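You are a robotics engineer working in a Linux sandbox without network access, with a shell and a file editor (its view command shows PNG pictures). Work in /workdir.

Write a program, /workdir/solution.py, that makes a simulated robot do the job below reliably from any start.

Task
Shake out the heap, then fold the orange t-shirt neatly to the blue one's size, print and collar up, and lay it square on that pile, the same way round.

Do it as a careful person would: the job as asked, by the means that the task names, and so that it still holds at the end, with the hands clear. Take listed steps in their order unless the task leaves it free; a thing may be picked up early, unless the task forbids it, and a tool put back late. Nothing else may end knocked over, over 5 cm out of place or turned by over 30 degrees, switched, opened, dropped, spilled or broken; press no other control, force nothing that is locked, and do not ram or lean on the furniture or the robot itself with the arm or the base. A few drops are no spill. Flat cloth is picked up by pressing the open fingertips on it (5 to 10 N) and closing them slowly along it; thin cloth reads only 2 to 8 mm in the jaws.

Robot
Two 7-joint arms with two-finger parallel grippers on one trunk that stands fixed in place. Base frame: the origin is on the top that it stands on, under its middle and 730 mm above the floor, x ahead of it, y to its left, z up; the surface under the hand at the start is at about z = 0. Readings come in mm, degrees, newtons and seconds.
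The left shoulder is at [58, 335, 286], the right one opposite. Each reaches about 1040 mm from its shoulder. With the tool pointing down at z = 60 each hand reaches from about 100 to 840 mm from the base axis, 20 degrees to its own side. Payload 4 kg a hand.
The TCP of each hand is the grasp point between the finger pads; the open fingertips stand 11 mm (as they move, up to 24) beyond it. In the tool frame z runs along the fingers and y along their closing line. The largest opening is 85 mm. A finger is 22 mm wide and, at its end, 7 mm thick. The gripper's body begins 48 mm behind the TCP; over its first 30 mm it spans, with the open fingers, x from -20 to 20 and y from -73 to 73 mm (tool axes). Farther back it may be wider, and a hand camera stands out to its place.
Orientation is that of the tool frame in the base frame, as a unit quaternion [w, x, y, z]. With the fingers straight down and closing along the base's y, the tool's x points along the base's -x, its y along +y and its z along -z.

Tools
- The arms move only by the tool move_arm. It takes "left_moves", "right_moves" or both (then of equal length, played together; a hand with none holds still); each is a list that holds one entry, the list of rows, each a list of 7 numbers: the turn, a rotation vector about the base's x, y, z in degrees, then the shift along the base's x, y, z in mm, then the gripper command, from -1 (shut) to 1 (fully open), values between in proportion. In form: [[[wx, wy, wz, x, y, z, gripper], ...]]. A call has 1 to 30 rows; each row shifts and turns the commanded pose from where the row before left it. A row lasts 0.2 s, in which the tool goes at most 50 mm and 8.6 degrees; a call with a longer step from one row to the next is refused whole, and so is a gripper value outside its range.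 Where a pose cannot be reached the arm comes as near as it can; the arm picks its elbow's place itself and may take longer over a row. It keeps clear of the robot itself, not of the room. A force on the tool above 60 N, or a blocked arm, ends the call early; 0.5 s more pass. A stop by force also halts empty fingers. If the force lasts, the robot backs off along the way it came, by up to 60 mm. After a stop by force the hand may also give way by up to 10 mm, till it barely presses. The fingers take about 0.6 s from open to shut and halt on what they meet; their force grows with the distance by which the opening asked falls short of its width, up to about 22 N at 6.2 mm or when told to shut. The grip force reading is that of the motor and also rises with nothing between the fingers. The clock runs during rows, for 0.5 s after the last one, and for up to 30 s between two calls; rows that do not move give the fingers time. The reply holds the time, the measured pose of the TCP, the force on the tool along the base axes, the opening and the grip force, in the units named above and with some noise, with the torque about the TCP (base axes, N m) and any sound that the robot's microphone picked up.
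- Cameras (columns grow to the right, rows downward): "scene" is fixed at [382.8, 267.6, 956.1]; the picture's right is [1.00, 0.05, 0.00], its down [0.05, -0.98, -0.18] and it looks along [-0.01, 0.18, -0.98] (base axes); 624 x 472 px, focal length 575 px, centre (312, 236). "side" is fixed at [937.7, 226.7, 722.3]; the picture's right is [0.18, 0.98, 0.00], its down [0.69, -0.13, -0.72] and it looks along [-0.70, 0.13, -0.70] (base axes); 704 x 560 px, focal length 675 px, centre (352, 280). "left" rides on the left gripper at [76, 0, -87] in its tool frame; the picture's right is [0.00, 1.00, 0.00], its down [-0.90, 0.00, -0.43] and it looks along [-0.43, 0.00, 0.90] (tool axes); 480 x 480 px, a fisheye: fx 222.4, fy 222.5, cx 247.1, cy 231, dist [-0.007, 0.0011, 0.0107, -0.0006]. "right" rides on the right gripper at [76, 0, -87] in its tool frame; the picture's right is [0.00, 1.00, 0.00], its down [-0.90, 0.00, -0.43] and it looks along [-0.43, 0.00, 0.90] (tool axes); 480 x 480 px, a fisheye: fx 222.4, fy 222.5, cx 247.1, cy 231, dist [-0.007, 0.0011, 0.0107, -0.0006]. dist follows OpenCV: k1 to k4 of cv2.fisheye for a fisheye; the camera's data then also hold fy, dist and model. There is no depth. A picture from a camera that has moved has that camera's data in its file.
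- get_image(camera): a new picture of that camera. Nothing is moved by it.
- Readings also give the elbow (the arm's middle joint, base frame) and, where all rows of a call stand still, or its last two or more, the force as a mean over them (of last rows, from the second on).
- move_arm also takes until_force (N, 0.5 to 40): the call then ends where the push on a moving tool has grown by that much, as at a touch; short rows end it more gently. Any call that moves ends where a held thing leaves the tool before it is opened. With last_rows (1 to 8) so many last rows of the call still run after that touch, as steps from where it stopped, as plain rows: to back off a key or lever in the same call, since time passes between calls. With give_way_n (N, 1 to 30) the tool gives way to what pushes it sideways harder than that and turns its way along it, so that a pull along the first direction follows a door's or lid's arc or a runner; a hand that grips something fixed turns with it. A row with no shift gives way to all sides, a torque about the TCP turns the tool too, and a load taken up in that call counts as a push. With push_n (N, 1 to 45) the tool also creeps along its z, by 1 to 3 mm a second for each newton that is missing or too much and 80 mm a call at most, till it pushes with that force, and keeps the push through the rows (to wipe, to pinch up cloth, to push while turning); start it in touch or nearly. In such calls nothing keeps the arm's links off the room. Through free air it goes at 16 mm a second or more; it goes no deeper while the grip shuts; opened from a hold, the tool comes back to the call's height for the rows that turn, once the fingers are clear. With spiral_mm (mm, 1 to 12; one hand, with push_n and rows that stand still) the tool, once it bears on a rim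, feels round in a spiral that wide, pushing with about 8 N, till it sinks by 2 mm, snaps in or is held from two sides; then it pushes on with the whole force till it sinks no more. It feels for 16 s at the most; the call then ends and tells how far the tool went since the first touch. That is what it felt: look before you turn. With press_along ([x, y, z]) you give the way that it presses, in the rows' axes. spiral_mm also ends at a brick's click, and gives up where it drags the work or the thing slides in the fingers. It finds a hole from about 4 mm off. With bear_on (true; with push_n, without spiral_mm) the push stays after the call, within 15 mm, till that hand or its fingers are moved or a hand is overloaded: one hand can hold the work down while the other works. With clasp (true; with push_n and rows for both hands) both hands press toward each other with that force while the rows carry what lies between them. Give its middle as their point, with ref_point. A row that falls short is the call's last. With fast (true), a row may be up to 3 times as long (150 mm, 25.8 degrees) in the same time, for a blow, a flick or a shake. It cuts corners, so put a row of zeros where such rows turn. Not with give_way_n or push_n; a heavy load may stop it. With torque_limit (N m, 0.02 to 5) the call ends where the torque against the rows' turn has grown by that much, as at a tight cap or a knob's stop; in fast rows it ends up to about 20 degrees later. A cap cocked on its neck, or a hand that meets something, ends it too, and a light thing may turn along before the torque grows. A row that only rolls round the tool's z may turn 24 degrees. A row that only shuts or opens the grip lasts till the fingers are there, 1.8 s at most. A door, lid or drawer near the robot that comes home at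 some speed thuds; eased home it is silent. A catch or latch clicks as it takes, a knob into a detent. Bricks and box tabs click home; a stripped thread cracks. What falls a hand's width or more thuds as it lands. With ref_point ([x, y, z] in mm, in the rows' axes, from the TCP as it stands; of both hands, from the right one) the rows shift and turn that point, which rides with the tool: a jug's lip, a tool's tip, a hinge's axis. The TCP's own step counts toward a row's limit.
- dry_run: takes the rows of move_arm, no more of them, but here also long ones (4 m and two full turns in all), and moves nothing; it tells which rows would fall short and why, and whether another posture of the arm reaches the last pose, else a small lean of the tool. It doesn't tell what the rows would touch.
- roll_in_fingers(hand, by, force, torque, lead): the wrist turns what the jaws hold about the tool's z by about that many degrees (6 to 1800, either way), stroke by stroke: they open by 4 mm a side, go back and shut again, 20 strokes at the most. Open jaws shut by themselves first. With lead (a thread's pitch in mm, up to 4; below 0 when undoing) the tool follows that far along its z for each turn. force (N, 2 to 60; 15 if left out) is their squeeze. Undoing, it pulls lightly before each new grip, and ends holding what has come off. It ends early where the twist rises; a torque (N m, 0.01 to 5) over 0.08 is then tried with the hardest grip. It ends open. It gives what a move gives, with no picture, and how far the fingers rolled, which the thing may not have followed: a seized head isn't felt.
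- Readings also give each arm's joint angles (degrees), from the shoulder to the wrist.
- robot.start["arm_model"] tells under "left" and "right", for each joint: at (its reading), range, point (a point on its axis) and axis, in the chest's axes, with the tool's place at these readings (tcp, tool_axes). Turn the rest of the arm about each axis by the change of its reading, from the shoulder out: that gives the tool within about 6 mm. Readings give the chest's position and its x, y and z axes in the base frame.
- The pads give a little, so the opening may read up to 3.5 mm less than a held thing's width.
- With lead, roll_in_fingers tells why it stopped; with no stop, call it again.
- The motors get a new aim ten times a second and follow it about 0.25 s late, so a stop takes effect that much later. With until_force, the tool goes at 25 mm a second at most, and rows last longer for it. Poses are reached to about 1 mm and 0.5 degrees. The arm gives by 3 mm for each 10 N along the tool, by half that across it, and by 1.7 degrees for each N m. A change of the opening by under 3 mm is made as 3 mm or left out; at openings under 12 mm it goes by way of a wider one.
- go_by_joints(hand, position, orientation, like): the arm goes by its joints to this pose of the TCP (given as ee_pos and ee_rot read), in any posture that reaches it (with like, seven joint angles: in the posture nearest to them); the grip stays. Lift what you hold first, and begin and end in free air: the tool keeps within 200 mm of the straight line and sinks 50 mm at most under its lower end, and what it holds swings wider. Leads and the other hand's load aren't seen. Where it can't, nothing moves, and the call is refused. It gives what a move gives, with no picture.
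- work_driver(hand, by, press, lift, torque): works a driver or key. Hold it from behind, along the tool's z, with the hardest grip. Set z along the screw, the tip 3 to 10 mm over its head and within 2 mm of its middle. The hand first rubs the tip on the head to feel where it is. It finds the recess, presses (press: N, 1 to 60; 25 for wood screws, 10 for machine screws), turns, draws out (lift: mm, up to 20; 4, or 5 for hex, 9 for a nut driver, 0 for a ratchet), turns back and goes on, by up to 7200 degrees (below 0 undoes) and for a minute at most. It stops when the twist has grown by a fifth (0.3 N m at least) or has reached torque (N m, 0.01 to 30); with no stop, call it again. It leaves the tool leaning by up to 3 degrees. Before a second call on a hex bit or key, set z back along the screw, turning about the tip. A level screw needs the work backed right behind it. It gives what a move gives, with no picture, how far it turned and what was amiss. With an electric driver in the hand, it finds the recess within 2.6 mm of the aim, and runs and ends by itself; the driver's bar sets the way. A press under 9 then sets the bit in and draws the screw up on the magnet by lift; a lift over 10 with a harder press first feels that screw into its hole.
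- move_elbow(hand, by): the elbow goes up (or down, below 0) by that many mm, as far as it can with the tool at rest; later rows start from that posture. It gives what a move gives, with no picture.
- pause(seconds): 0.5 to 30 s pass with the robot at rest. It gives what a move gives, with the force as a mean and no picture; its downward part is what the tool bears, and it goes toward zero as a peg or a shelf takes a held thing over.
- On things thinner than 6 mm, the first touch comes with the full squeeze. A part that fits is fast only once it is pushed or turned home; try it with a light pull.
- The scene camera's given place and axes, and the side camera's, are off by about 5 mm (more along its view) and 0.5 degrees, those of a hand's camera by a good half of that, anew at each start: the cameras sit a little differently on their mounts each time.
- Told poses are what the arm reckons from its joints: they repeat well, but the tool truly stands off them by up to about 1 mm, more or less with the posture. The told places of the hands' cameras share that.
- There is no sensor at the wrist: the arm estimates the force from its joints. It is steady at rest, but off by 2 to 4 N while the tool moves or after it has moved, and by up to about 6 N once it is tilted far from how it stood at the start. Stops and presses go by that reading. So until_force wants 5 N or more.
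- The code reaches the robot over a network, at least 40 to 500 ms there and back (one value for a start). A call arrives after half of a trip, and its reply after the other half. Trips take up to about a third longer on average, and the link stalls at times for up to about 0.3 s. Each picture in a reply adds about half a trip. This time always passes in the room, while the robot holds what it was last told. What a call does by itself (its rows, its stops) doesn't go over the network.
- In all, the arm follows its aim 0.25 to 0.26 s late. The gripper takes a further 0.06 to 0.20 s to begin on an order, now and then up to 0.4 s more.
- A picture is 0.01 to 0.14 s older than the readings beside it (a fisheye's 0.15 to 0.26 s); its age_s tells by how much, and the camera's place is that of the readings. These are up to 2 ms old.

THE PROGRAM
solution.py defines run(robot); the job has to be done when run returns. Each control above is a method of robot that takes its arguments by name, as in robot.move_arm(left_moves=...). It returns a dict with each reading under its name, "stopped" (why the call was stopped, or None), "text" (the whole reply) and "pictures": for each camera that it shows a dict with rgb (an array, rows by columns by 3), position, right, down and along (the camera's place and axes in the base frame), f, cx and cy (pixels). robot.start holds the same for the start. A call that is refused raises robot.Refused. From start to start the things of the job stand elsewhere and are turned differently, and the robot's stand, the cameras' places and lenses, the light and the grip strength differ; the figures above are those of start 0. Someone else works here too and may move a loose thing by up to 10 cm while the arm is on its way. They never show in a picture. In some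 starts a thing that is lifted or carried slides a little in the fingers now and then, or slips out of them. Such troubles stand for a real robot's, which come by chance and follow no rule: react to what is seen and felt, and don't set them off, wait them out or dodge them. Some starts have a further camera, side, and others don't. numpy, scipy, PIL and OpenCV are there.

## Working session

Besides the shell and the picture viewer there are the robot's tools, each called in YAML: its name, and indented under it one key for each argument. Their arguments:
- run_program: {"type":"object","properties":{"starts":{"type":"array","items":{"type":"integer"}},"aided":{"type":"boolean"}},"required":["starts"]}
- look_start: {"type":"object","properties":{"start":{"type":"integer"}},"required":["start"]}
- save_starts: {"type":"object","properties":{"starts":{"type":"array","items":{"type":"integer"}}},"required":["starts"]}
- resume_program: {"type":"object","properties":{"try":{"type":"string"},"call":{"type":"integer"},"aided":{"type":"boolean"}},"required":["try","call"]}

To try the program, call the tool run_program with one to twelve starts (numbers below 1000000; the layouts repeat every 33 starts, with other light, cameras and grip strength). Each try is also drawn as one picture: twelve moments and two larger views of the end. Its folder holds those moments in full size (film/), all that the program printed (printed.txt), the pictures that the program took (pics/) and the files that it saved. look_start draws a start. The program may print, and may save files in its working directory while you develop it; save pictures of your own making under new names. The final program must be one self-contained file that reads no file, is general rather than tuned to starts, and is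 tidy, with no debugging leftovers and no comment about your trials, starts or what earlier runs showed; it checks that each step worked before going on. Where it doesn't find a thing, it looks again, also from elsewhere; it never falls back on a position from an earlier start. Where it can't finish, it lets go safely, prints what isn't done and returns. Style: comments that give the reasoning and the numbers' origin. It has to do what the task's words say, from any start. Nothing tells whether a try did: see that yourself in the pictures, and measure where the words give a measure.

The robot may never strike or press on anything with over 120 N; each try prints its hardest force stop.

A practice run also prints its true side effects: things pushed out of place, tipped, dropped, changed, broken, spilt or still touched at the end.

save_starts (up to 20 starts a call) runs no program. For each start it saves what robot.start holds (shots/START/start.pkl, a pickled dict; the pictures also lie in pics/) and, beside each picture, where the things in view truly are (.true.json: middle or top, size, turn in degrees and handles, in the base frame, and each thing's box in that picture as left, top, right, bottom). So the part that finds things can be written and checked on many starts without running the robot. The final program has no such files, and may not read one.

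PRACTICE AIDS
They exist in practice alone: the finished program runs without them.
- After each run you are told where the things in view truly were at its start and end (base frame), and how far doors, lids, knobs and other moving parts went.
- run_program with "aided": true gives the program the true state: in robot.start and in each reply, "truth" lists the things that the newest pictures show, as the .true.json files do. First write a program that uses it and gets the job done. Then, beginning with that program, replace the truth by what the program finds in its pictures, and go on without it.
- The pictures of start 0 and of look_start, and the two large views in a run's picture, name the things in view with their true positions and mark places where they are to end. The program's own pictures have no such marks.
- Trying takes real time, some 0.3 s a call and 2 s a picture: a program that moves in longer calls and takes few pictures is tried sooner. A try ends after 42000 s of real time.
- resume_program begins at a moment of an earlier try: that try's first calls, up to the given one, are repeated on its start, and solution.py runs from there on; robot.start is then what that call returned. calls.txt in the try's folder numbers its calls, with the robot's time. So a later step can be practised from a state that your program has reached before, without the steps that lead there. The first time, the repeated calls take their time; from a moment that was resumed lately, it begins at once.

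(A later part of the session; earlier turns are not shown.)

```bash
cd /workdir && wc -l src/*.py dev/*.py && cat src/f_job.py
```

```text
   158 src/a_geometry.py
   205 src/b_vision.py
   363 src/c_arms.py
   196 src/d_scene.py
   149 src/e_tracks.py
   474 src/f_job.py
    41 dev/base0.py
    81 dev/base1.py
    93 dev/base2.py
    14 dev/cache.py
    21 dev/cuffs.py
   287 dev/e1.py
    52 dev/e2.py
     8 dev/ed.py
    28 dev/exp.py
    60 dev/exp2.py
    91 dev/exp_008.py
    20 dev/fit.py
    13 dev/flats.py
    20 dev/geo.py
    23 dev/kin.py
    21 dev/lay.py
  1545 dev/lib.py
    18 dev/looks.py
   101 dev/mock.py
    15 dev/mont.py
    13 dev/o1.py
    18 dev/o2.py
    21 dev/o3.py
    29 dev/o4.py
    13 dev/overview.py
   174 dev/p1.py
     9 dev/pick.py
     9 dev/prof.py
    14 dev/res.py
    25 dev/seq.py
    14 dev/show.py
    14 dev/sn.py
    18 dev/t1.py
    19 dev/t2.py
    15 dev/t3.py
    27 dev/t4.py
    10 dev/t5.py
    11 dev/t6.py
    14 dev/t7.py
    12 dev/t8.py
    18 dev/t9.py
    81 dev/tail.py
    13 dev/top.py
    15 dev/v8.py
     2 dev/v9.py
     3 dev/variants.py
    14 dev/why.py
     4 dev/z.py
  4726 total
# ---------------------------------------------------------------- the job

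# How far the shirt hangs under the fingertips when held by one tip, by both sleeves, by the hem.
HANG_BY_TIP, HANG_BY_SLEEVES, HANG_BY_HEM = 480.0, 305.0, SHIRT_LENGTH - BITE
SLEEVE_SPAN = 2 * (CUFF_TOP[0] - 5)
ONE_HANDED = 5.0
SWAY = 80.0
# The packet waits this far from the pile, for the green shirt sticks out under the blue one.
GAP = 65.0
TIME_LIMIT = 1200.0


class Job:
    def __init__(self, robot):
        self.arms = Arms(robot)
        self.scene = Scene(robot, self.arms)
        self.shirt_at = MIDDLE
        self.pile = None
        self.missed = np.empty((0, 2))

    # ------------------------------------------------------------ gripping and letting go

    def touch_down(self, plan):
        """Play a plan up to its touch; returns how much higher than planned each hand is."""
        arms, hands = self.arms, np.flatnonzero(pinching_hands(plan))
        near, touch = plan[:, TOUCH].copy(), plan[:, TOUCH]
        near[hands, Z] += PILE_TOP + 6  # from here on slowly, in case the pile was pushed under the hand
        arms.must_follow(arms.approach(track(plan[:, HOVER], near)), (TRAVEL, TRAVEL, 30), fast=True)
        idle = [arms.read(hand, "ft_force")[Z] for hand in (0, 1)]
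        for _ in range(2):  # the force is only estimated, so a first stop may be a false one
            if arms.follow(track(touch), 5, until_force=14) or (arms.aim - touch)[hands, Z].max() < 12:
                break
        for _ in range(5):
            # Each hand ends where its force says, whatever the cloth under it turned out to be.
            goal = arms.aim.copy()
            for hand in hands:
                force = arms.read(hand, "ft_force")[Z] - idle[hand]
                above = goal[hand, Z] - touch[hand, Z]
                goal[hand, Z] += -min(above, 8) if force < 3 and above > 2 else (force - PRESS) * GIVE
            if np.abs(goal - arms.aim).max() < 1.3:
                break
            arms.must_follow(track(goal), 4)
        if (goal - touch)[hands, Z].max() > 16:
            raise Setback("the fingers came down on something else than the shirt")
        return (goal[:, Z] - touch[:, Z]).clip(-4, None)

    def pinch(self, plan):
        """Play a plan up to its shut jaws, and check that they hold cloth."""
        self.missed = np.vstack([self.missed, plan[pinching_hands(plan), TOUCH, XY]])
        higher = self.touch_down(plan)
        self.arms.must_follow(track(altered(plan[:, SHUT], z=plan[:, SHUT, Z] + higher)), 3.5)
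        self.check_grip()
        self.missed = self.missed[:0]

    def check_grip(self):
        if not all(self.arms.holds(hand) for hand in (0, 1) if self.arms.aim[hand, WIDTH] == 0):
            raise Setback("the fingers hold no cloth")

    def carry(self, plan, stride=48, fast=False):
        self.arms.must_follow(plan, stride, fast)
        self.check_grip()

    def release(self, plan):
        """Play the three steps that follow the last hold in every track."""
        if not self.arms.follow(plan[:, -3:], (3, 10, 40)):
            self.let_go()

    def shake(self, way):
        top = self.arms.aim
        low = top.copy()
        low[top[:, WIDTH] == 0, XYZ] += [*(30 * way), -100]
        self.carry(track(low, top, top, low, top, top), 110, fast=True)

    def stretch(self, span):
        """Draw the hands apart till the cloth is taut or they are that far apart."""
        arms = self.arms
        line = arms.aim[0, XY] - arms.aim[1, XY]
        apart = np.array([unit(line), -unit(line)])
        if span > length(line) + 6:
            if not arms.follow(track(altered(arms.aim, shift=apart * (span - length(line)) / 2)), 5, until_force=6):
                arms.follow(track(altered(arms.aim, shift=-apart * 6)))
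            self.check_grip()

    def slide(self, routes, cost, layers):
        """Slide the shirt under one hand along the easiest route; returns where that ends."""
        plan, (_, route) = self.arms.easiest(alone(slide_track(routes, layers)), cost)
        plan[:, CARRY:-1, Z] += self.touch_down(plan)[:, None]
        self.arms.must_follow(plan[:, CARRY:], [20] * (len(routes[route]) - 1) + [45])
        self.shirt_at = routes[route, -1, XY]
        return routes[route, -1]

    def let_go(self):
        """Put down whatever is held on the free table, open the jaws and raise the hands."""
        arms = self.arms
        holding = [hand for hand in (0, 1) if arms.holds(hand) and arms.aim[hand, Z] > 150]
        with contextlib.suppress(NoRoom):
            if len(holding) == 1:
                arms.follow(self.trail_plan(holding[0])[0][:, 1:-3])
            elif holding:
                (spot, *_), _ = self.scene.sites(150 * toward(np.arange(0, 360, 45)), 1)
                over = altered(arms.aim, shift=spot - arms.aim[:, XY].mean(0))
                arms.follow(track(over, pose(over[:, XY], BOARD_TOP + 20, over[:, HEADING])))
        if holding:
            self.shirt_at = arms.aim[holding, XY].mean(0)
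        with contextlib.suppress(NoRoom):
            free = altered(arms.aim, z=arms.aim[:, Z] + 12, width=JAWS)
            arms.follow(track(free, altered(free, z=np.maximum(free[:, Z], 160))), (3, 40))

    # ------------------------------------------------------------ shaking out

    def trail_plan(self, hand):
        """A plan that lays the cloth in one hand out in a line whose far end the other hand reaches."""
        def plans_at(ends, ways):
            heading = azimuth(hand, ends) + wrap(bearing(ways) + 90 - azimuth(hand, ends), 180)
            own = track(*lay_poses(self.arms.aim[hand], heading, ends, ways, HANG_BY_TIP, wipe=10))
            # The far end comes to lie up to 50 mm to either side.
            tips = [placed((side, -HANG_BY_TIP - 10), ends, ways) for side in (-50, 50)]
            second = np.stack([both(hand, own[:, -4:-3], track(*pinch_poses(tip, ways))) for tip in tips])
            girth = 50 * right_of(ways)[:, None]
            cost = self.arms.rated(second)[1].clip(0, 40).mean(0) / 2 + 1 + ways[:, 1] * (1 if hand else -1)
            return (both(hand, own, PARKED[1 - hand])[None],
                    cost + self.scene.snagging(own[:, 1:3, XY] - girth, own[:, 1:3, XY] + girth))

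        shape = covering([(0, 0), (70, -300), (50, -HANG_BY_TIP - 30), (-50, -HANG_BY_TIP - 30), (-70, -300)])
        return self.scene.best_site(shape, np.where(shape[:, 1] < -200, 20, 0), plans_at)

    def trail_out(self, tips, outward, cost=0.0):
        """Lift the cloth by one of its tips, shake it and trail it out.

        Returns the hand, which still holds, and the cloth's far tip with its outward direction.
        """
        cost = cost + self.scene.crowding((tips + 15 * outward)[:, None], 10)
        cost = cost + 6 * (length(tips[:, None] - self.missed) < 40).sum(-1)
        reach = np.array([length(tips - shoulder[XY]) / 1000 for shoulder in SHOULDERS])
        plan, (hand, _, _) = self.arms.easiest(alone(tip_tracks(tips, outward)), cost + SKEW_COSTS[:, None] + reach[:, None])
        self.pinch(plan)
        plan, way = self.trail_plan(hand)
        self.carry(plan[:, :2], 60, fast=True)
        self.shake(way)
        self.carry(plan[:, 2:-3])
        held = self.arms.aim[hand, XY]
        self.shirt_at = held - way * HANG_BY_TIP / 2
        views = self.scene.look(held - way * 0.8 * HANG_BY_TIP, [1 - hand])
        mask = agreed(views, "orange", CLOTH_EDGE, self.scene.table)
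        if area(mask) < 80 ** 2:
            raise Setback("the shirt is not where it was trailed out")
        tips, outward, _ = Cloth(views, mask, CLOTH_EDGE).tips()
        far = length(tips - held).argmax()
        return hand, tips[far], outward[far]

    def lay_out(self, plan, way, span):
        """Pinch, lift the cloth in both hands, stretch and shake it, and lay it down."""
        self.pinch(plan)
        line = unit(plan[0, HANGING, XY] - plan[1, HANGING, XY])
        apart = np.array([[line], [-line]]) / 2

        def as_held(steps):
            spans = [length(q[0, XY] - q[1, XY]) for q in (self.arms.aim, plan[:, HANGING])]
            return altered(steps, shift=apart * min(spans[0] - spans[1], 0))

        self.carry(np.concatenate([plan[:, [LIFTED]], as_held(plan[:, [HANGING]])], 1), 60, fast=True)
        self.stretch(span)
        self.shake(way)
        rest = as_held(plan[:, TOUCHDOWN:])
        self.shirt_at = rest[:, [0, -4], XY].mean((0, 1))
        self.carry(rest[:, :-3], (40, 36, 22))
        self.release(rest)

    def spread(self, pinches, cost):
        """Stretch the shirt between two far corners and lay it down; returns them and the way it was laid."""
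        grips = pinches[self.arms.easiest(pinches, cost)[1]]

        def plans_at(ends, ways):
            lines = right_of(ways) * np.where(ways[:, :1] > 0, -1, 1)
            plans = pair_plans(grips, ends, ways, lines, SLEEVE_SPAN, HANG_BY_SLEEVES, wipe=10)
            hems = ends - ways * (HANG_BY_SLEEVES + 10)
            second = both(0, *(track(*pinch_poses(hems + side * lines * HEM_CORNER[0], ways)) for side in (1, -1)))
            hanging = plans[:, :, HANGING:TOUCHDOWN + 1, XY]
            return plans[None], self.arms.rated(second)[1] + self.scene.snagging(hanging[:, 0], hanging[:, 1])

        top = SLEEVE_SPAN / 2
        shape = covering([(top, 0), (ARMPIT[0], -80), (HEM_CORNER[0], -HANG_BY_SLEEVES - 30),
                          (-HEM_CORNER[0], -HANG_BY_SLEEVES - 30), (-ARMPIT[0], -80), (-top, 0)])
        plan, way = self.scene.best_site(shape, np.where(shape[:, 1] < -200, 15, 0), plans_at)
        self.lay_out(plan, way, SLEEVE_SPAN + 40)
        return plan[:, LAID, XY], way

    def spread_heap(self, cloth):
        """Find two far corners of the cloth by trailing it out, and spread it by them."""
        tips, outward, bluntness = cloth.tips()
        hand, tip, outward = self.trail_out(tips, outward, 60 * bluntness - 50 * length(tips - cloth.centre) / length(tips - cloth.centre).max())
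        # From a sleeve or a hem corner the far tip is 470 mm or more away.
        if length(tip - self.arms.aim[hand, XY]) < 440:
            self.let_go()
            hand, tip, outward = self.trail_out(tip[None], outward[None])
        return self.spread(both(hand, self.arms.aim[hand], tip_tracks(tip, outward)), SKEW_COSTS)

    def spread_again(self, cloth, held, way):
        """Held by a sleeve and a hem corner, the shirt trails its other sleeve farthest.

        That sleeve lies nearer to the hem corner, so the farther of the two is the first sleeve.
        """
        tips, outward, _ = cloth.tips()
        trailing = (tips @ way).argmin()
        first = length(tips - held[length(held - tips[trailing]).argmax()]).argmin()
        one, other = (tip_tracks(tips[k], outward[k]) for k in sorted((trailing, first), key=lambda k: -tips[k, 1]))
        crossed = np.array([0, 1])[:, None, None]
        return self.spread(either_way(one[:, None], other), np.add.outer(SKEW_COSTS, SKEW_COSTS) + crossed)

    def folding_strain(self, origins, axes):
        """How awkward the three folds are for shirts that lie at these places."""
        def least(plans, extra=0):
            return ((self.arms.rated(plans[..., KEY_STEPS, :])[1] + self.cramped(plans)).T + extra).min(-1)

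        crease = self.pile.size[0] / 2
        # The cost of each has a cap, since the shirt can be slid to where there is room.
        total = least(cross_fold_plans(origins + axes * NAPE[1], -axes, crease, 2 * self.pile.size[1])).clip(0, MOST_STRAIN)
        for side in (1, -1):
            hem, cuff, sleeve = (flap_track(origins, axes, side, crease, *point)
                                 for point in ((HEM_CORNER[0] + 10, 10), CUFF_TOP, (CUFF_TOP[0] - 45, CUFF_TOP[1])))
            together = least(np.concatenate([either_way(hem, cuff), either_way(hem, sleeve)]), (0, 0, 3, 3))
            in_turn = least(alone(hem)) + least(np.concatenate([alone(cuff), alone(sleeve)]), (0, 0, 3, 3))
            total += np.minimum(together, in_turn + ONE_HANDED).clip(0, 25)
        return total

    def lay_by_hem(self, corners, inward, print_up):
        """Take the hem by its corners and lay the shirt flat, print down, where it can be folded."""
        edges = corners + np.outer((-1, 1), unit(corners[0] - corners[1])) * CORNER_INSET
        span = 2 * (HEM_CORNER[0] - CORNER_INSET)

        def plans_at(origins, axes):
            plans = []
            for wipe, edge in itertools.product((WIPE, 15), (edges, edges[::-1])):
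                # The same face stays up if each hand keeps to its side of the shirt's axis.
                side = np.sign((edge[0] - edge[1]) @ right_of(inward)) * (-1 if print_up else 1)
                plans.append(pair_plans(track(*pinch_poses(edge, inward)), origins + axes * BITE, -axes,
                                        side * right_of(axes), span, HANG_BY_HEM, wipe))
            hanging = [placed([(side * CUFF_LOW[0], SHIRT_LENGTH + DRAG)], origins[:, None], axes[:, None]) for side in (1, -1)]
            # A print that does not show may only be covered, and then the hem has to be taken once more.
            again = 0 if print_up else self.arms.rated(hem_plans(origins, axes))[1].min(0).clip(0, 100)
            extra = self.folding_strain(origins, axes) + self.scene.snagging(*hanging) + again
            return np.array(plans), np.add.outer((0, 0, 5, 5), extra)

        shape = covering(SHIRT)
        plan, axis = self.scene.best_site(shape, np.interp(np.abs(shape[:, 0]), (ARMPIT[0], CUFF_TOP[0]), (20, -60)), plans_at)
        self.lay_out(plan, -axis, span)
        return None, axis

    def shake_out(self):
        """Work on the shirt till it has been laid flat with its print down."""
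        held = collar_way = None
        hem_lays = 0
        while self.arms.reading["time"] < TIME_LIMIT:
            cloth = self.scene.find_cloth(self.shirt_at)
            self.shirt_at = cloth.centre
            self.pile = self.pile or self.scene.pile or self.scene.find_pile()
            if cloth.flat() and not cloth.print_up and collar_way is not None:
                return cloth
            if area(cloth.mask & self.scene.blue) > 0.4 * area(cloth.mask):
                self.tow_off(cloth.mask)
                continue
            pinches = hem_plans(cloth.origin, cloth.axis)
            if cloth.flat() and hem_lays < 4 and self.arms.rated(pinches)[1].min() > MOST_STRAIN - 2:
                hem_lays += 1
                with contextlib.suppress(NoRoom):
                    self.make_room(cloth, pinches)
                    continue
            # The steps that the cloth offers, the most useful first. A tangle that three
            # layings by the hem have not undone sits in the hem itself.
            steps = [(self.lay_by_hem, *hem, cloth.print_up) for hem in cloth.hems()[:1] if hem_lays < 3 or cloth.flat()]
            if held is not None and not steps:
                steps.append((self.spread_again, cloth, held, collar_way))
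            for step, *arguments in steps + [(self.spread_heap, cloth)]:
                before = self.arms.reading
                try:
                    held, collar_way = step(*arguments)
                    hem_lays = hem_lays + 1 if step == self.lay_by_hem else 0
                    break
                except NoRoom:
                    if self.arms.reading is not before or step == self.spread_heap:
                        raise
        raise Stuck("the shirt is not folded, and the time is up")

    # ------------------------------------------------------------ folding

    def open_sleeves(self, cloth):
        """Cuffs get turned under as the shirt is laid down; they unroll when it slides away from them."""
        turned = [side for side in (1, -1) if lookup(cloth.depth, placed((side * 228, 318), cloth.origin, cloth.axis)) < -4]
        if not turned:
            return cloth
        if len(turned) == 1:
            sways = np.array([(0, start, start - 1, 0) for start in (0, 0.25, 0.5, 0.75, 1)]) * turned[0]
        else:
            sways = np.array([np.array([0, start, start - 1, start, 0]) * side for start in (0, 0.25, 0.5) for side in turned])
        routes = np.r_[cloth.centre, bearing(cloth.axis)] + SWAY * sways[..., None] * np.r_[right_of(cloth.axis), 0]
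        room = self.scene.room_along(SHIRT_RIM[::3] - local(cloth.centre, cloth.origin, cloth.axis), routes)
        fits = room > -15
        if not fits.any():
            return cloth
        with contextlib.suppress(NoRoom):
            self.slide(routes[fits], excess(30 - room[fits], 0, 10), 2)
            cloth = self.scene.find_cloth(cloth.centre)
        if not cloth.flat():
            raise Setback("the shirt no longer lies flat")
        return cloth

    def cramped(self, plans):
        """A cost for plans that pinch at the table's very edge or against a thing on it."""
        return (self.scene.crowding(plans[..., [TOUCH], XY], 35) * pinching_hands(plans)).max(-1)

    def make_room(self, cloth, plans, cost=0.0):
        """Slide the shirt to where the arms can play one of the plans."""
        start = np.r_[MAP_XY[cloth.mask].mean(0), bearing(cloth.axis)]
        shape = local(resampled(outline(cloth.mask), 25), start[XY], cloth.axis)

        def cost_at(origins, axes):
            moved = moved_plans(plans[..., KEY_STEPS, :], start, np.c_[origins, bearing(axes)])
            ease = self.arms.rated(moved)[1] + self.cramped(moved)
            ease = (ease + 4 * np.maximum(ease - MOST_STRAIN / 2, 0) + cost).reshape(len(moved), -1).min(1)
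            return ease + angle_between(axes, cloth.axis) / 15 + length(origins - start[XY]) / 100

        origins, axes, crowding = self.scene.good_sites(shape, 30, cost_at)
        goal = self.slide(*self.scene.routes(shape, start, np.c_[origins, bearing(axes)], cost_at(origins, axes) + crowding), 3)
        cloth.origin = placed(local(cloth.origin, start[XY], cloth.axis), goal[XY], toward(goal[2]))
        cloth.axis = toward(goal[2])

    def make_fold(self, cloth, plans, cost=0.0):
        """Make the easiest of the folds, or else room for it; tells whether the fold was made."""
        if (self.arms.rated(plans)[1] + self.cramped(plans)).min() > MOST_STRAIN:
            self.make_room(cloth, plans, cost)
            return False
        plan, _ = self.arms.easiest(plans, cost + self.cramped(plans))
        self.pinch(plan)
        self.carry(plan[:, CARRY:-3], 24)
        self.release(plan)
        return True

    def fold_side(self, cloth, side, crease, first):
        """Fold in whatever lies beyond the crease, and keep the cloth's patch, origin and axis up to date."""
        for _ in range(6):
            origin, axis = cloth.origin, cloth.axis
            out, along = (local(MAP_XY[cloth.mask], origin, axis) * (side, 1)).T

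            def tracks(at, insets):
                edge = np.percentile(out[np.abs(along - at) < 10], 99.5)
                return np.array([flap_track(origin, axis, side, crease, max(edge - inset, min(edge, ARMPIT[0])), at)
                                 for inset in insets])

            # Where there is no room at the cuff, the sleeve is taken farther in.
            insets = np.array([0, 20, 40, 60, 80])
            sleeve, hem = ((out > crease + 28) & part for part in (along > 200, along < 100))
            if hem.any():
                hems = tracks(along[hem][(out - along)[hem].argmax()] + CORNER_INSET, insets * 0)
                plans, cost = alone(hems), 0
            if sleeve.any():
                sleeves = tracks(along[sleeve & (out > out[sleeve].max() - 25)].mean(), insets)
                plans, cost = alone(sleeves), insets / 15
            if sleeve.any() and hem.any():
                plans = np.concatenate([either_way(hems, sleeves), plans])
                cost = np.add.outer((0, 0, ONE_HANDED, ONE_HANDED), cost)
            if not (sleeve | hem).any():
                return
            self.make_fold(cloth, plans, cost)
            _, cloth.mask = self.scene.find_orange(self.shirt_at, 2 * CLOTH_EDGE)
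            unfolded = (np.abs(SHIRT_RIM[:, 0]) < crease - 15) | (ON_BODY & (SHIRT_RIM[:, 0] * side < 0) & first)
            cloth.origin, cloth.axis = matched(cloth.origin, cloth.axis, cKDTree(outline(cloth.mask)), unfolded)
        raise Setback("a side does not stay folded")

    def fold(self, cloth):
        """Fold the flat shirt to the pile's size; laying the collar half over the hem turns the print up."""
        cloth = self.open_sleeves(cloth)
        freer = min((1, -1), key=lambda side: self.scene.crowding(placed([CUFF_TOP] * np.array([side, 1]), cloth.origin, cloth.axis), 200))
        for side in (freer, -freer):
            self.fold_side(cloth, side, self.pile.size[0] / 2 - 2, side == freer)
        for _ in range(3):
            strip = Box(cloth.mask, cloth.axis)
            plans = cross_fold_plans(strip.point(0, 0.5) - 8 * strip.axis, -strip.axis, strip.size[0] / 2, 2 * (self.pile.size[1] + 8))
            if self.make_fold(cloth, plans):
                self.shirt_at = strip.point(0, -0.3)
                return
            _, cloth.mask = self.scene.find_orange(self.shirt_at, 2 * CLOTH_EDGE)
        raise Setback("the arms have no room for the last fold")

    # ------------------------------------------------------------ stacking

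    def find_packet(self, ground=0.0):
        """The folded shirt, which has to be neat."""
        views, mask = self.scene.find_orange(self.shirt_at, ground + 3 * CLOTH_EDGE)
        packet = find_folded(views, "orange", ground + 3 * CLOTH_EDGE, mask)
        if not packet or packet.sticks_out > 15 or np.abs(packet.size - self.pile.size).max() > 25:
            raise Setback("the shirt is not folded neatly")
        return packet

    def tow_way(self):
        return toward(bearing(self.pile.axis) + 180 + TRAIL)

    def berth(self):
        """Where the packet's middle is before it is drawn onto the pile."""
        way = self.tow_way()
        return self.pile.centre - way * ((self.pile.size + GAP) / (np.abs(local(way, 0, self.pile.axis)) + 1e-9)).min()

    def at_berth(self, packet):
        aside, ahead = local(packet.centre, self.berth(), self.tow_way())
        return abs(aside) < 55 and -130 < ahead < 25 and angle_between(packet.axis, self.pile.axis) < 10

    def slide_to_berth(self, packet):
        """Slide the packet beside the pile, the same way round, or as far toward that as one hand can."""
        offsets = np.array(list(itertools.product((0, -40, 40), (0, -45, -100))))
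        goals = np.array([[*placed(offset, self.berth(), self.tow_way()), bearing(self.pile.axis)] for offset in offsets])
        start = np.r_[packet.centre, bearing(packet.axis)]
        self.slide(*self.scene.routes(resampled(packet.shape(), 25), start, goals, length(offsets / (15, 40))), PACKET_LAYERS - 1)

    def tow(self, tracks):
        plan, _ = self.arms.easiest(alone(tracks))
        self.pinch(plan)
        self.carry(plan[:, CARRY:CARRY + 2], 20)
        self.carry(plan[:, CARRY + 2:CARRY + 3], 20)
        self.carry(plan[:, CARRY + 3:-3], 16)
        self.release(plan)

    def tow_on(self, packet):
        hitch = packet.size * (0.5, HITCH)
        self.tow(tow_track(packet.point(0.5, HITCH), toward(bearing(packet.axis) + 180 + TRAIL),
                           placed(hitch, self.pile.centre, self.pile.axis), self.tow_way(), (0, PILE_TOP)))
        self.shirt_at = self.pile.centre

    def tow_off(self, mask):
        """Draw the shirt off the pile the way it came, by the part that lies on it."""
        way = -right_of(self.pile.axis)
        cells = MAP_XY[mask & self.scene.blue]
        aside, ahead = local(cells, MAP_XY[mask].mean(0), way).T
        edge = cells[(ahead - 3 * np.abs(aside)).argmax()]
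        self.shirt_at = self.pile.centre + way * (self.pile.size[0] + GAP + 15)
        self.tow(tow_track(edge, way, self.shirt_at + way * self.pile.size[0] / 2, way, (PILE_TOP, 0)))

    def misfit(self, packet):
        """How far the packet's corners lie from the pile's edges."""
        return np.abs(local(packet.corners(), self.pile.centre, self.pile.axis) - self.pile.shape()).max()

    def stack(self):
        for limit in (16, 20, 25):
            for _ in range(5):
                packet = self.find_packet()
                self.pile = self.scene.find_pile()
                if self.at_berth(packet):
                    break
                self.slide_to_berth(packet)
            else:
                raise Setback("the folded shirt does not get to the pile")
            self.tow_on(packet)
            packet = self.find_packet(PILE_TOP)
            if self.misfit(packet) < limit:
                return
            self.tow_off(packet.mask)
        raise Setback("the folded shirt does not come to lie square on the pile")

    def finish(self):
        self.shirt_at = self.scene.survey()
        while True:
            try:
                self.fold(self.shake_out())
                return self.stack()
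            except Setback as setback:
                print(f"Starting over: {setback}.")
                self.let_go()


def run(robot):
    job = Job(robot)
    try:
        job.finish()
    except Stuck as reason:
        job.let_go()
        print(f"Not done: {reason}.")
```

```bash
cd /workdir && cat src/e_tracks.py && cat dev/exp.py dev/tail.py dev/variants.py
```

```text
# ---------------------------------------------------------------- the hands' tracks

# A pinch sets one finger this far inside the cloth's edge and the other just outside it.
BITE = 34.0
LAYER = 1.3  # one layer of the cloth under a fingertip
GIVE = 0.3  # the arm yields this many mm for each N along the tool
PRESS = 7.0
TOE = 1.5


def pinch_poses(edge, inward, layers=2, bite=BITE, splay=UPRIGHT, ground=0.0):
    """Above an edge, on it, and shut on it.

    The hand moves inward as the jaws close, so the inner finger stands still and
    the outer one gathers the edge: the rest of the cloth stays where it lies.
    """
    width = 5 * round(bite / 5) + 10
    z = ground + layers * LAYER - PRESS * GIVE + corner_drop(splay)
    # Lean so that the outer finger, which has no cloth under it, comes near the table too.
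    step = max(layers * LAYER - TOE, 0)
    lean = splay + inward * np.degrees(step / width)
    heading = bearing(inward) + 90
    middle = edge + inward * (bite - width / 2)
    return [pose(middle, ground + 120, heading, lean, width), pose(middle, z - step / 2 - shortening(width), heading, lean, width),
            pose(middle + inward * (width / 2 - 2), z - step / 2 + 0.3, heading, lean)]


# A tip can be pinched from somewhat aside too, where the arm has no room for more.
SKEWS = np.array([0, -30, 30, -60, 60, -90, 90])
SKEW_COSTS = np.abs(SKEWS / 25)


def tip_tracks(tips, outward):
    return np.array([track(*pinch_poses(tips - outward * abs(skew) / 5, -toward(bearing(outward) + skew), 3)) for skew in SKEWS])


def lay_poses(grip, heading, end, way, hang, wipe):
    """From a grip up till the cloth hangs free, then down a slope that trails it out behind the hand.

    The slope is flatter than 45 degrees, so the cloth is dragged a little, which
    turns its lowest edge backward and pulls it straight.
    """
    return [altered(grip, z=min(0.75 * hang, 330)),
            pose(end - way * hang, min(hang + 110, 540), heading),
            pose(end - way * (hang + DRAG), hang + 20, heading),
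            pose(end - way * 70, 75, heading),
            *release_poses(end, way, 20, heading, wipe=wipe)]


DRAG = 60
LIFTED, HANGING, TOUCHDOWN, LAID = CARRY, CARRY + 1, CARRY + 2, CARRY + 4
WIPE = 40


def release_poses(end, way, z, heading, lean=UPRIGHT, width=35, wipe=WIPE):
    """Down, open while going on, and away.

    Going on, the rear finger wipes the pinched edge over, so that it falls flat.
    """
    return [pose(end, z, heading, lean), pose(end + way * 10, z - 3, heading, lean, width),
            pose(end + way * wipe, z - 6, heading, lean, width), pose(end + way * 1.3 * wipe, z + 90, heading, lean, JAWS)]


def pair_plans(grips, ends, ways, lines, span, hang, wipe=WIPE):
    """Plans that take cloth with both hands and lay it along ways, the left hand at +line, the right at -line."""
    before = wrap(bearing(grips[0, SHUT, XY] - grips[1, SHUT, XY]) - 90)
    turn = wrap(bearing(lines) - 90) - before  # the way round in which the arms don't cross
    return np.stack([track(*grip, *lay_poses(grip[SHUT], grip[SHUT, HEADING] + turn, ends + side * lines * span / 2,
                                             ways, hang, wipe)) for grip, side in zip(grips, (1, -1))], -3)


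CORNER_INSET = 15.0  # half a finger's width and the cameras' error


def hem_plans(origins, axes):
    """Both hands pinch the hem of a flat shirt."""
    return either_way(*(track(*pinch_poses(placed((side * (HEM_CORNER[0] - CORNER_INSET), 0), origins, axes), axes))
                        for side in (1, -1)))


KEY_STEPS = [HOVER, TOUCH, SHUT, -2, -1]  # enough of a fold to judge it by
ROUNDING = 10.0  # cloth that a fold's round bend takes up beyond a sharp crease


def fold_track(edge, inward, travel, layers, z, bite=BITE, splay=UPRIGHT):
    """Take an edge and lay it down 'travel' farther in, on an arc too flat to drag the rest along."""
    grip = pinch_poses(edge, inward, layers, bite, splay)
    heading = grip[SHUT][..., HEADING]
    reach = max(travel / 2 - bite, 5)
    arc = [pose(edge + inward * (travel / 2 - reach * np.cos(a)), z * a / np.pi + (0.55 * reach + 20) * np.sin(a),
                heading, splay) for a in np.radians([45, 90, 135])]
    return track(*grip, *arc, *release_poses(edge + inward * (travel / 2 + reach), inward, z, heading, splay))


def flap_track(origin, axis, side, crease, out, along):
    """Fold the point of a side's edge that lies at (out, along) over a crease that far out."""
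    return fold_track(placed((side * out, along), origin, axis), -side * right_of(axis),
                      2 * (out - crease) - ROUNDING, 2, 22 if along < ARMPIT[1] else 28)


# The collar's ends stand out, so the shoulders beside them are taken with a deeper bite.
SHOULDER_BITE = 45.0


def cross_fold_plans(end, inward, half_width, travel):
    """Both hands take the strip's collar end where the sides lie on it, leaning apart."""
    across = right_of(inward)
    return np.concatenate([either_way(*(fold_track(end + side * across * (half_width - 20), inward, travel, 4, 36,
                                                   SHOULDER_BITE, across * (both_lean - side * 14)) for side in (1, -1)))
                           for both_lean in (0, -14, 14)])


# The packet's side is eight layers thick and takes a deeper bite.
PACKET_BITE, PACKET_LAYERS = 50.0, 8
TOW_LIFT, TOW_SLOPE, TOW_OVER = 70.0, 1.0, 8.0
HITCH, TRAIL = 0.0, 90.0


def tow_track(edge, outward, goal, way, grounds):
    """Take a packet by its side and draw it along 'way' till that side lies at goal.

    Onto the pile, the side is carried so high that its drooping corners clear the top.
    """
    grip = pinch_poses(edge, -outward, PACKET_LAYERS, PACKET_BITE, ground=grounds[0])
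    heading = grip[SHUT][HEADING] + wrap(bearing(way) - bearing(outward))
    end = goal - way * (PACKET_BITE - TOW_OVER)
    high, low = PILE_TOP + (TOW_LIFT if grounds[1] else 25), grounds[1] + 20
    return track(*grip, altered(grip[SHUT], z=high, shift=15 * outward), pose(end - 150 * way, high, heading),
                 pose(end - TOW_SLOPE * (high - low) * way, high, heading),
                 *release_poses(end, way, low, heading, width=45, wipe=45))


def slide_track(routes, layers):
    """Press on cloth with wide open jaws and slide it along routes [..., step, (x, y, bearing)]."""
    steps = pose(routes[..., XY], layers * LAYER - PRESS * GIVE - shortening(85), routes[..., 2], width=85)
    first, last = steps[..., :1, :], steps[..., -1:, :]
    return np.concatenate([altered(first, z=120), first, steps, altered(last, z=120)], -2)


def moved_plans(plans, start, goals):
    """Plans [goal, ...] for cloth that has been slid from start to goals, each (x, y, bearing)."""
    goals = goals.reshape((-1,) + (1,) * (plans.ndim - 1) + (3,))
    old, new = toward(start[2]), toward(goals[..., 2])
    moved = pose(placed(local(plans[..., XY], start[XY], old), goals[..., XY], new), plans[..., Z],
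                 plans[..., HEADING] + goals[..., 2] - start[2], placed(local(plans[..., LEAN], 0, old), 0, new),
                 plans[..., WIDTH])
    return np.where(pinching_hands(plans)[..., None, None], moved, plans)




# ======================= experiments (development only) =======================
TOWS=[]
_fp=Job.find_packet
def fp(self,ground=0.):
    try: return _fp(self,ground)
    except Setback:
        if not TOWS: raise
        v,m=self.scene.find_orange(self.shirt_at,ground+12);c=filled(hull(outline(m)));k=print_on(v,'orange',ground+12,c)
        if area(k)<300 or area(c)>62000: raise
        return Box(c,unit(MAP_XY[c].mean(0)-MAP_XY[k].mean(0)))
Job.find_packet=fp
_stack=Job.stack
def stack(self):
    if not TOWS: return _stack(self)
    while TOWS:
        globals().update(zip(('HITCH','TRAIL','TOW_LIFT','TOW_SLOPE'),TOWS[0]));say('TOW',TOWS[0])
        for _ in range(4):
            p=self.find_packet();self.pile=self.scene.find_pile()
            if self.at_berth(p): break
            self.slide_to_berth(p)
        else: raise Setback('no berth')
        self.tow_on(p)
        try: p=self.find_packet(PILE_TOP);self.misfit(p)
        finally: TOWS.pop(0)
        if TOWS: self.tow_off(p.mask)
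Job.stack=stack


# ======================= development only =======================
import os, sys, time, pickle, traceback
class Halt(BaseException): pass
def say(*a):
    with open('log.txt','a') as f: print(*a,file=f)
def ints(x): return str(np.rint(np.asarray(x,float)).astype(int).tolist()).replace(' ','')
class Spy:
    def __init__(s,r,cap):
        s.r=r;s.Refused=r.Refused;s.t0=time.time();s.cap=cap;s.n=0;s.T=s.B=None;s.t=0
        s.start=r.start if 'left_ee_pos' in r.start else r.pause(seconds=0.5)
    def note(s,tag,r):
        s.n+=1
        for t in r.get('truth') or []:
            if 'orange' in t['name']:s.T=t
            if 'blue t' in t['name']:s.B=t
        if 'time' not in r:return r
        s.t=r['time'];st=[f.name for f in traceback.extract_stack() if f.name not in('note','follow','must_follow','move_arm','w')]
        say(s.n,'.'.join(st[-2:]),tag,'t',r['time'],'real %.0f'%(time.time()-s.t0),*['| %s z%.1f F%s w%s'%(ints(r[h+'_ee_pos'][:2]),r[h+'_ee_pos'][2],ints(r[h+'_ft_force']),r[h+'_opening']) for h in HANDS],(r['stopped'] or '')[:110])
        say('    #q',*[ints(r[h+'_joint angles']) for h in HANDS])
        for l in r['text'].split('\n'):
            if l and not l.startswith(('time','left_','right_','chest','left joints','right joints','stopped')): say('    !',l[:220])
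        if s.T: say('    #T',ints(s.T['own_corners']),ints(s.T['neck']),{k:v for k,v in s.T.items() if k not in('own_corners','neck','name','box','corners','centre')})
        if time.time()-s.t0>s.cap: raise Halt()
        return r
    def move_arm(s,**k): return s.note('[%d]'%len(k['left_moves'][0]),s.r.move_arm(**k))
    def pause(s,**k): return s.note('',s.r.pause(**k))
    def get_image(s,**k): return s.note('',s.r.get_image(**k))
    def go_by_joints(s,**k):
        try: return s.note(k['hand']+ints(k['like']),s.r.go_by_joints(**k))
        except s.Refused as e: say('    ! refused',str(e)[:200]);raise
def hook(owner,name,after=None,before=None):
    f=getattr(owner,name)
    def w(*a,**k):
        if before: before(*a,**k)
        r=f(*a,**k)
        if after: after(r,*a,**k)
        return r
    setattr(owner,name,w)
def why(a,plans,k):
    P=a.rated(plans[k][None],True)[0][0];P=np.concatenate([a.aim[:,None],P],1);n=P.shape[1];t=np.arange(0,n-.99,1/3)
    Q=np.stack([[np.interp(t,range(n),P[h,:,j]) for j in range(7)] for h in(0,1)]).transpose(0,2,1);B=[];o={}
    for h in(0,1):
        q=within_reach(h,Q[h]);ax,w,e=posture(h,q);b=balls(h,ax,w,e,q[:,6]);B.append(b);sp=length(w-SHOULDERS[h]);be=angle_between(w-e,ax[...,2]);hi=np.cross(ax[...,2],w-e)
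        ro=q[:,3]-azimuth(h,q[:,:2]);ro+=wrap(np.degrees(np.arctan2(-dot(hi,ax[...,0]),dot(hi,ax[...,1])))-ro);pi=(q[:,2]<8)*(q[:,6]>40);le=length(q[:,LEAN])
        for nm,v in dict(far=excess(sp,FARTHEST+3,5),near=excess(-sp,3-NEAREST,8),bend=excess(be,MOST_BEND+1,3),straight=excess(-be,-22,14),roll=excess(abs(ro),145,8),lean=excess(le,0,35)+excess(le*pi,20,6),uneven=excess(abs(dot(q[:,LEAN]-Q[h][:,LEAN],ax[:,XY,1]))*pi,0,1.5),
            fixed=excess(-gap(b[:,LOWER],BALL_RADII[LOWER],FIXED_BALLS[:,XYZ],FIXED_BALLS[:,3]),-40,9),own=excess(-gap(b[:,HAND],BALL_RADII[HAND],b[:,UPPER],BALL_RADII[UPPER]),-30,11),obst=excess(-clearance(b,a.obstacles),-8,2.3)).items():o['LR'[h]+nm]=v
    o['arms']=excess(-gap(B[0],BALL_RADII,B[1],BALL_RADII),-70,15)
    say('   why',*['%s %.0f@%.1f'%(k,v.max(),t[v.argmax()]-1) for k,v in o.items() if v.max()>1.5])
_run=run
def run(robot):
    G=globals();n=int(os.getcwd().split('start')[-1].split('_')[0]) if 'start' in os.getcwd() else 0
    v=VARIANTS.get(n,{});G.update(v);say('variant',v);spy=Spy(robot,CAP);e=Arms.easiest
    def easy(a,plans,extra=0.):
        who=[f.name for f in traceback.extract_stack() if f.name not in('easy','best_site','make_fold','w','slide','tow')][-1];c=a.rated(plans,True)[1] if who!='look' or MOCK else 0
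        try:r=e(a,plans,extra)
        except NoRoom: say('plan',who,'- NO%.0f'%np.min(c));why(a,plans,np.unravel_index(c.argmin(),c.shape)) if MOCK else 0;raise
        if who!='look' or MOCK: say('plan',who,ints(r[1]),'%.0f/%.0f'%(c[r[1]],(c+extra)[r[1]]))
        if MOCK and c[r[1]]>4: why(a,plans,r[1])
        return r
    Arms.easiest=easy;MOCK='mock' in os.getcwd()
    def shot(views,sc,*a,**k):
        pickle.dump(dict(views=[(v.camera,v.layers['clear']>0) for v in views],T=spy.T,B=spy.B,table=np.packbits(sc.table),t=spy.t),open('look_%03d.pkl'%spy.n,'wb'))
        if sc.pile and spy.B: say('pile',spy.n,ints(sc.pile.size),'off',ints(local(sc.pile.centre,np.array(spy.B['centre'][:2]),toward(spy.B['yaw']+90))),'%.1f'%wrap(bearing(sc.pile.axis)-spy.B['yaw']-90))
    hook(Scene,'photograph',shot)
    hook(Cloth,'__init__',lambda r,c,*a:say('cloth',spy.n,'overlap %.3f'%c.overlap,'flat',c.flat(),'up',c.print_up,ints(c.origin),ints(bearing(c.axis)),'hems',len(c.hems())))
    hook(Box,'__init__',lambda r,b,*a:sys._getframe(3).f_code.co_name!='photograph' and say('box',spy.n,ints(b.centre),ints(bearing(b.axis)),ints(b.size),'out %.0f full %.2f'%(b.sticks_out,b.fullness)))
    hook(Setback,'__init__',lambda r,s,*a:say('SETBACK',*a))
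    hook(Job,'misfit',lambda r,j,b:say('RESULT misfit %.0f off'%r,ints(local(b.centre,j.pile.centre,j.pile.axis)),'turn %.0f'%wrap(bearing(b.axis)-bearing(j.pile.axis)),ints(b.size),'out %.0f full %.2f'%(b.sticks_out,b.fullness)))
    def snap(*a,**k):
        for c in('side','scene'):
            try: spy.get_image(camera=c)
            except robot.Refused: pass
    if SNAP:
        late=lambda *a,**k:any(f.name in('stack',) for f in traceback.extract_stack()) and snap()
        hook(Job,'carry',late);hook(Job,'release',late);hook(Job,'fold',snap)
    try:_run(spy)
    except Halt: say('HALT')
    except Exception: say(traceback.format_exc())
    say('END t',spy.t,spy.T,spy.B)
_A,_B,_C,_D,_E=(0,90,70,1.),(0,90,45,1.5),(0,90,100,.8),(-.25,60,60,1.2),(-.5,32,55,2)
VARIANTS={s:dict(TOWS=list(t)) for s,t in {0:(_A,_B,_D),1:(_D,_A,_B),2:(_B,_C,_A),5:(_B,_A,_C),6:(_C,_A,_B),7:(_A,_C,_B),12:(_B,_A,_C),15:(_A,_D,_B),20:(_D,_B,_A),28:(_A,_B,_C),9:(_E,_C,_D),30:(_C,_A,_B)}.items()}
CAP=9000;SNAP=True
```

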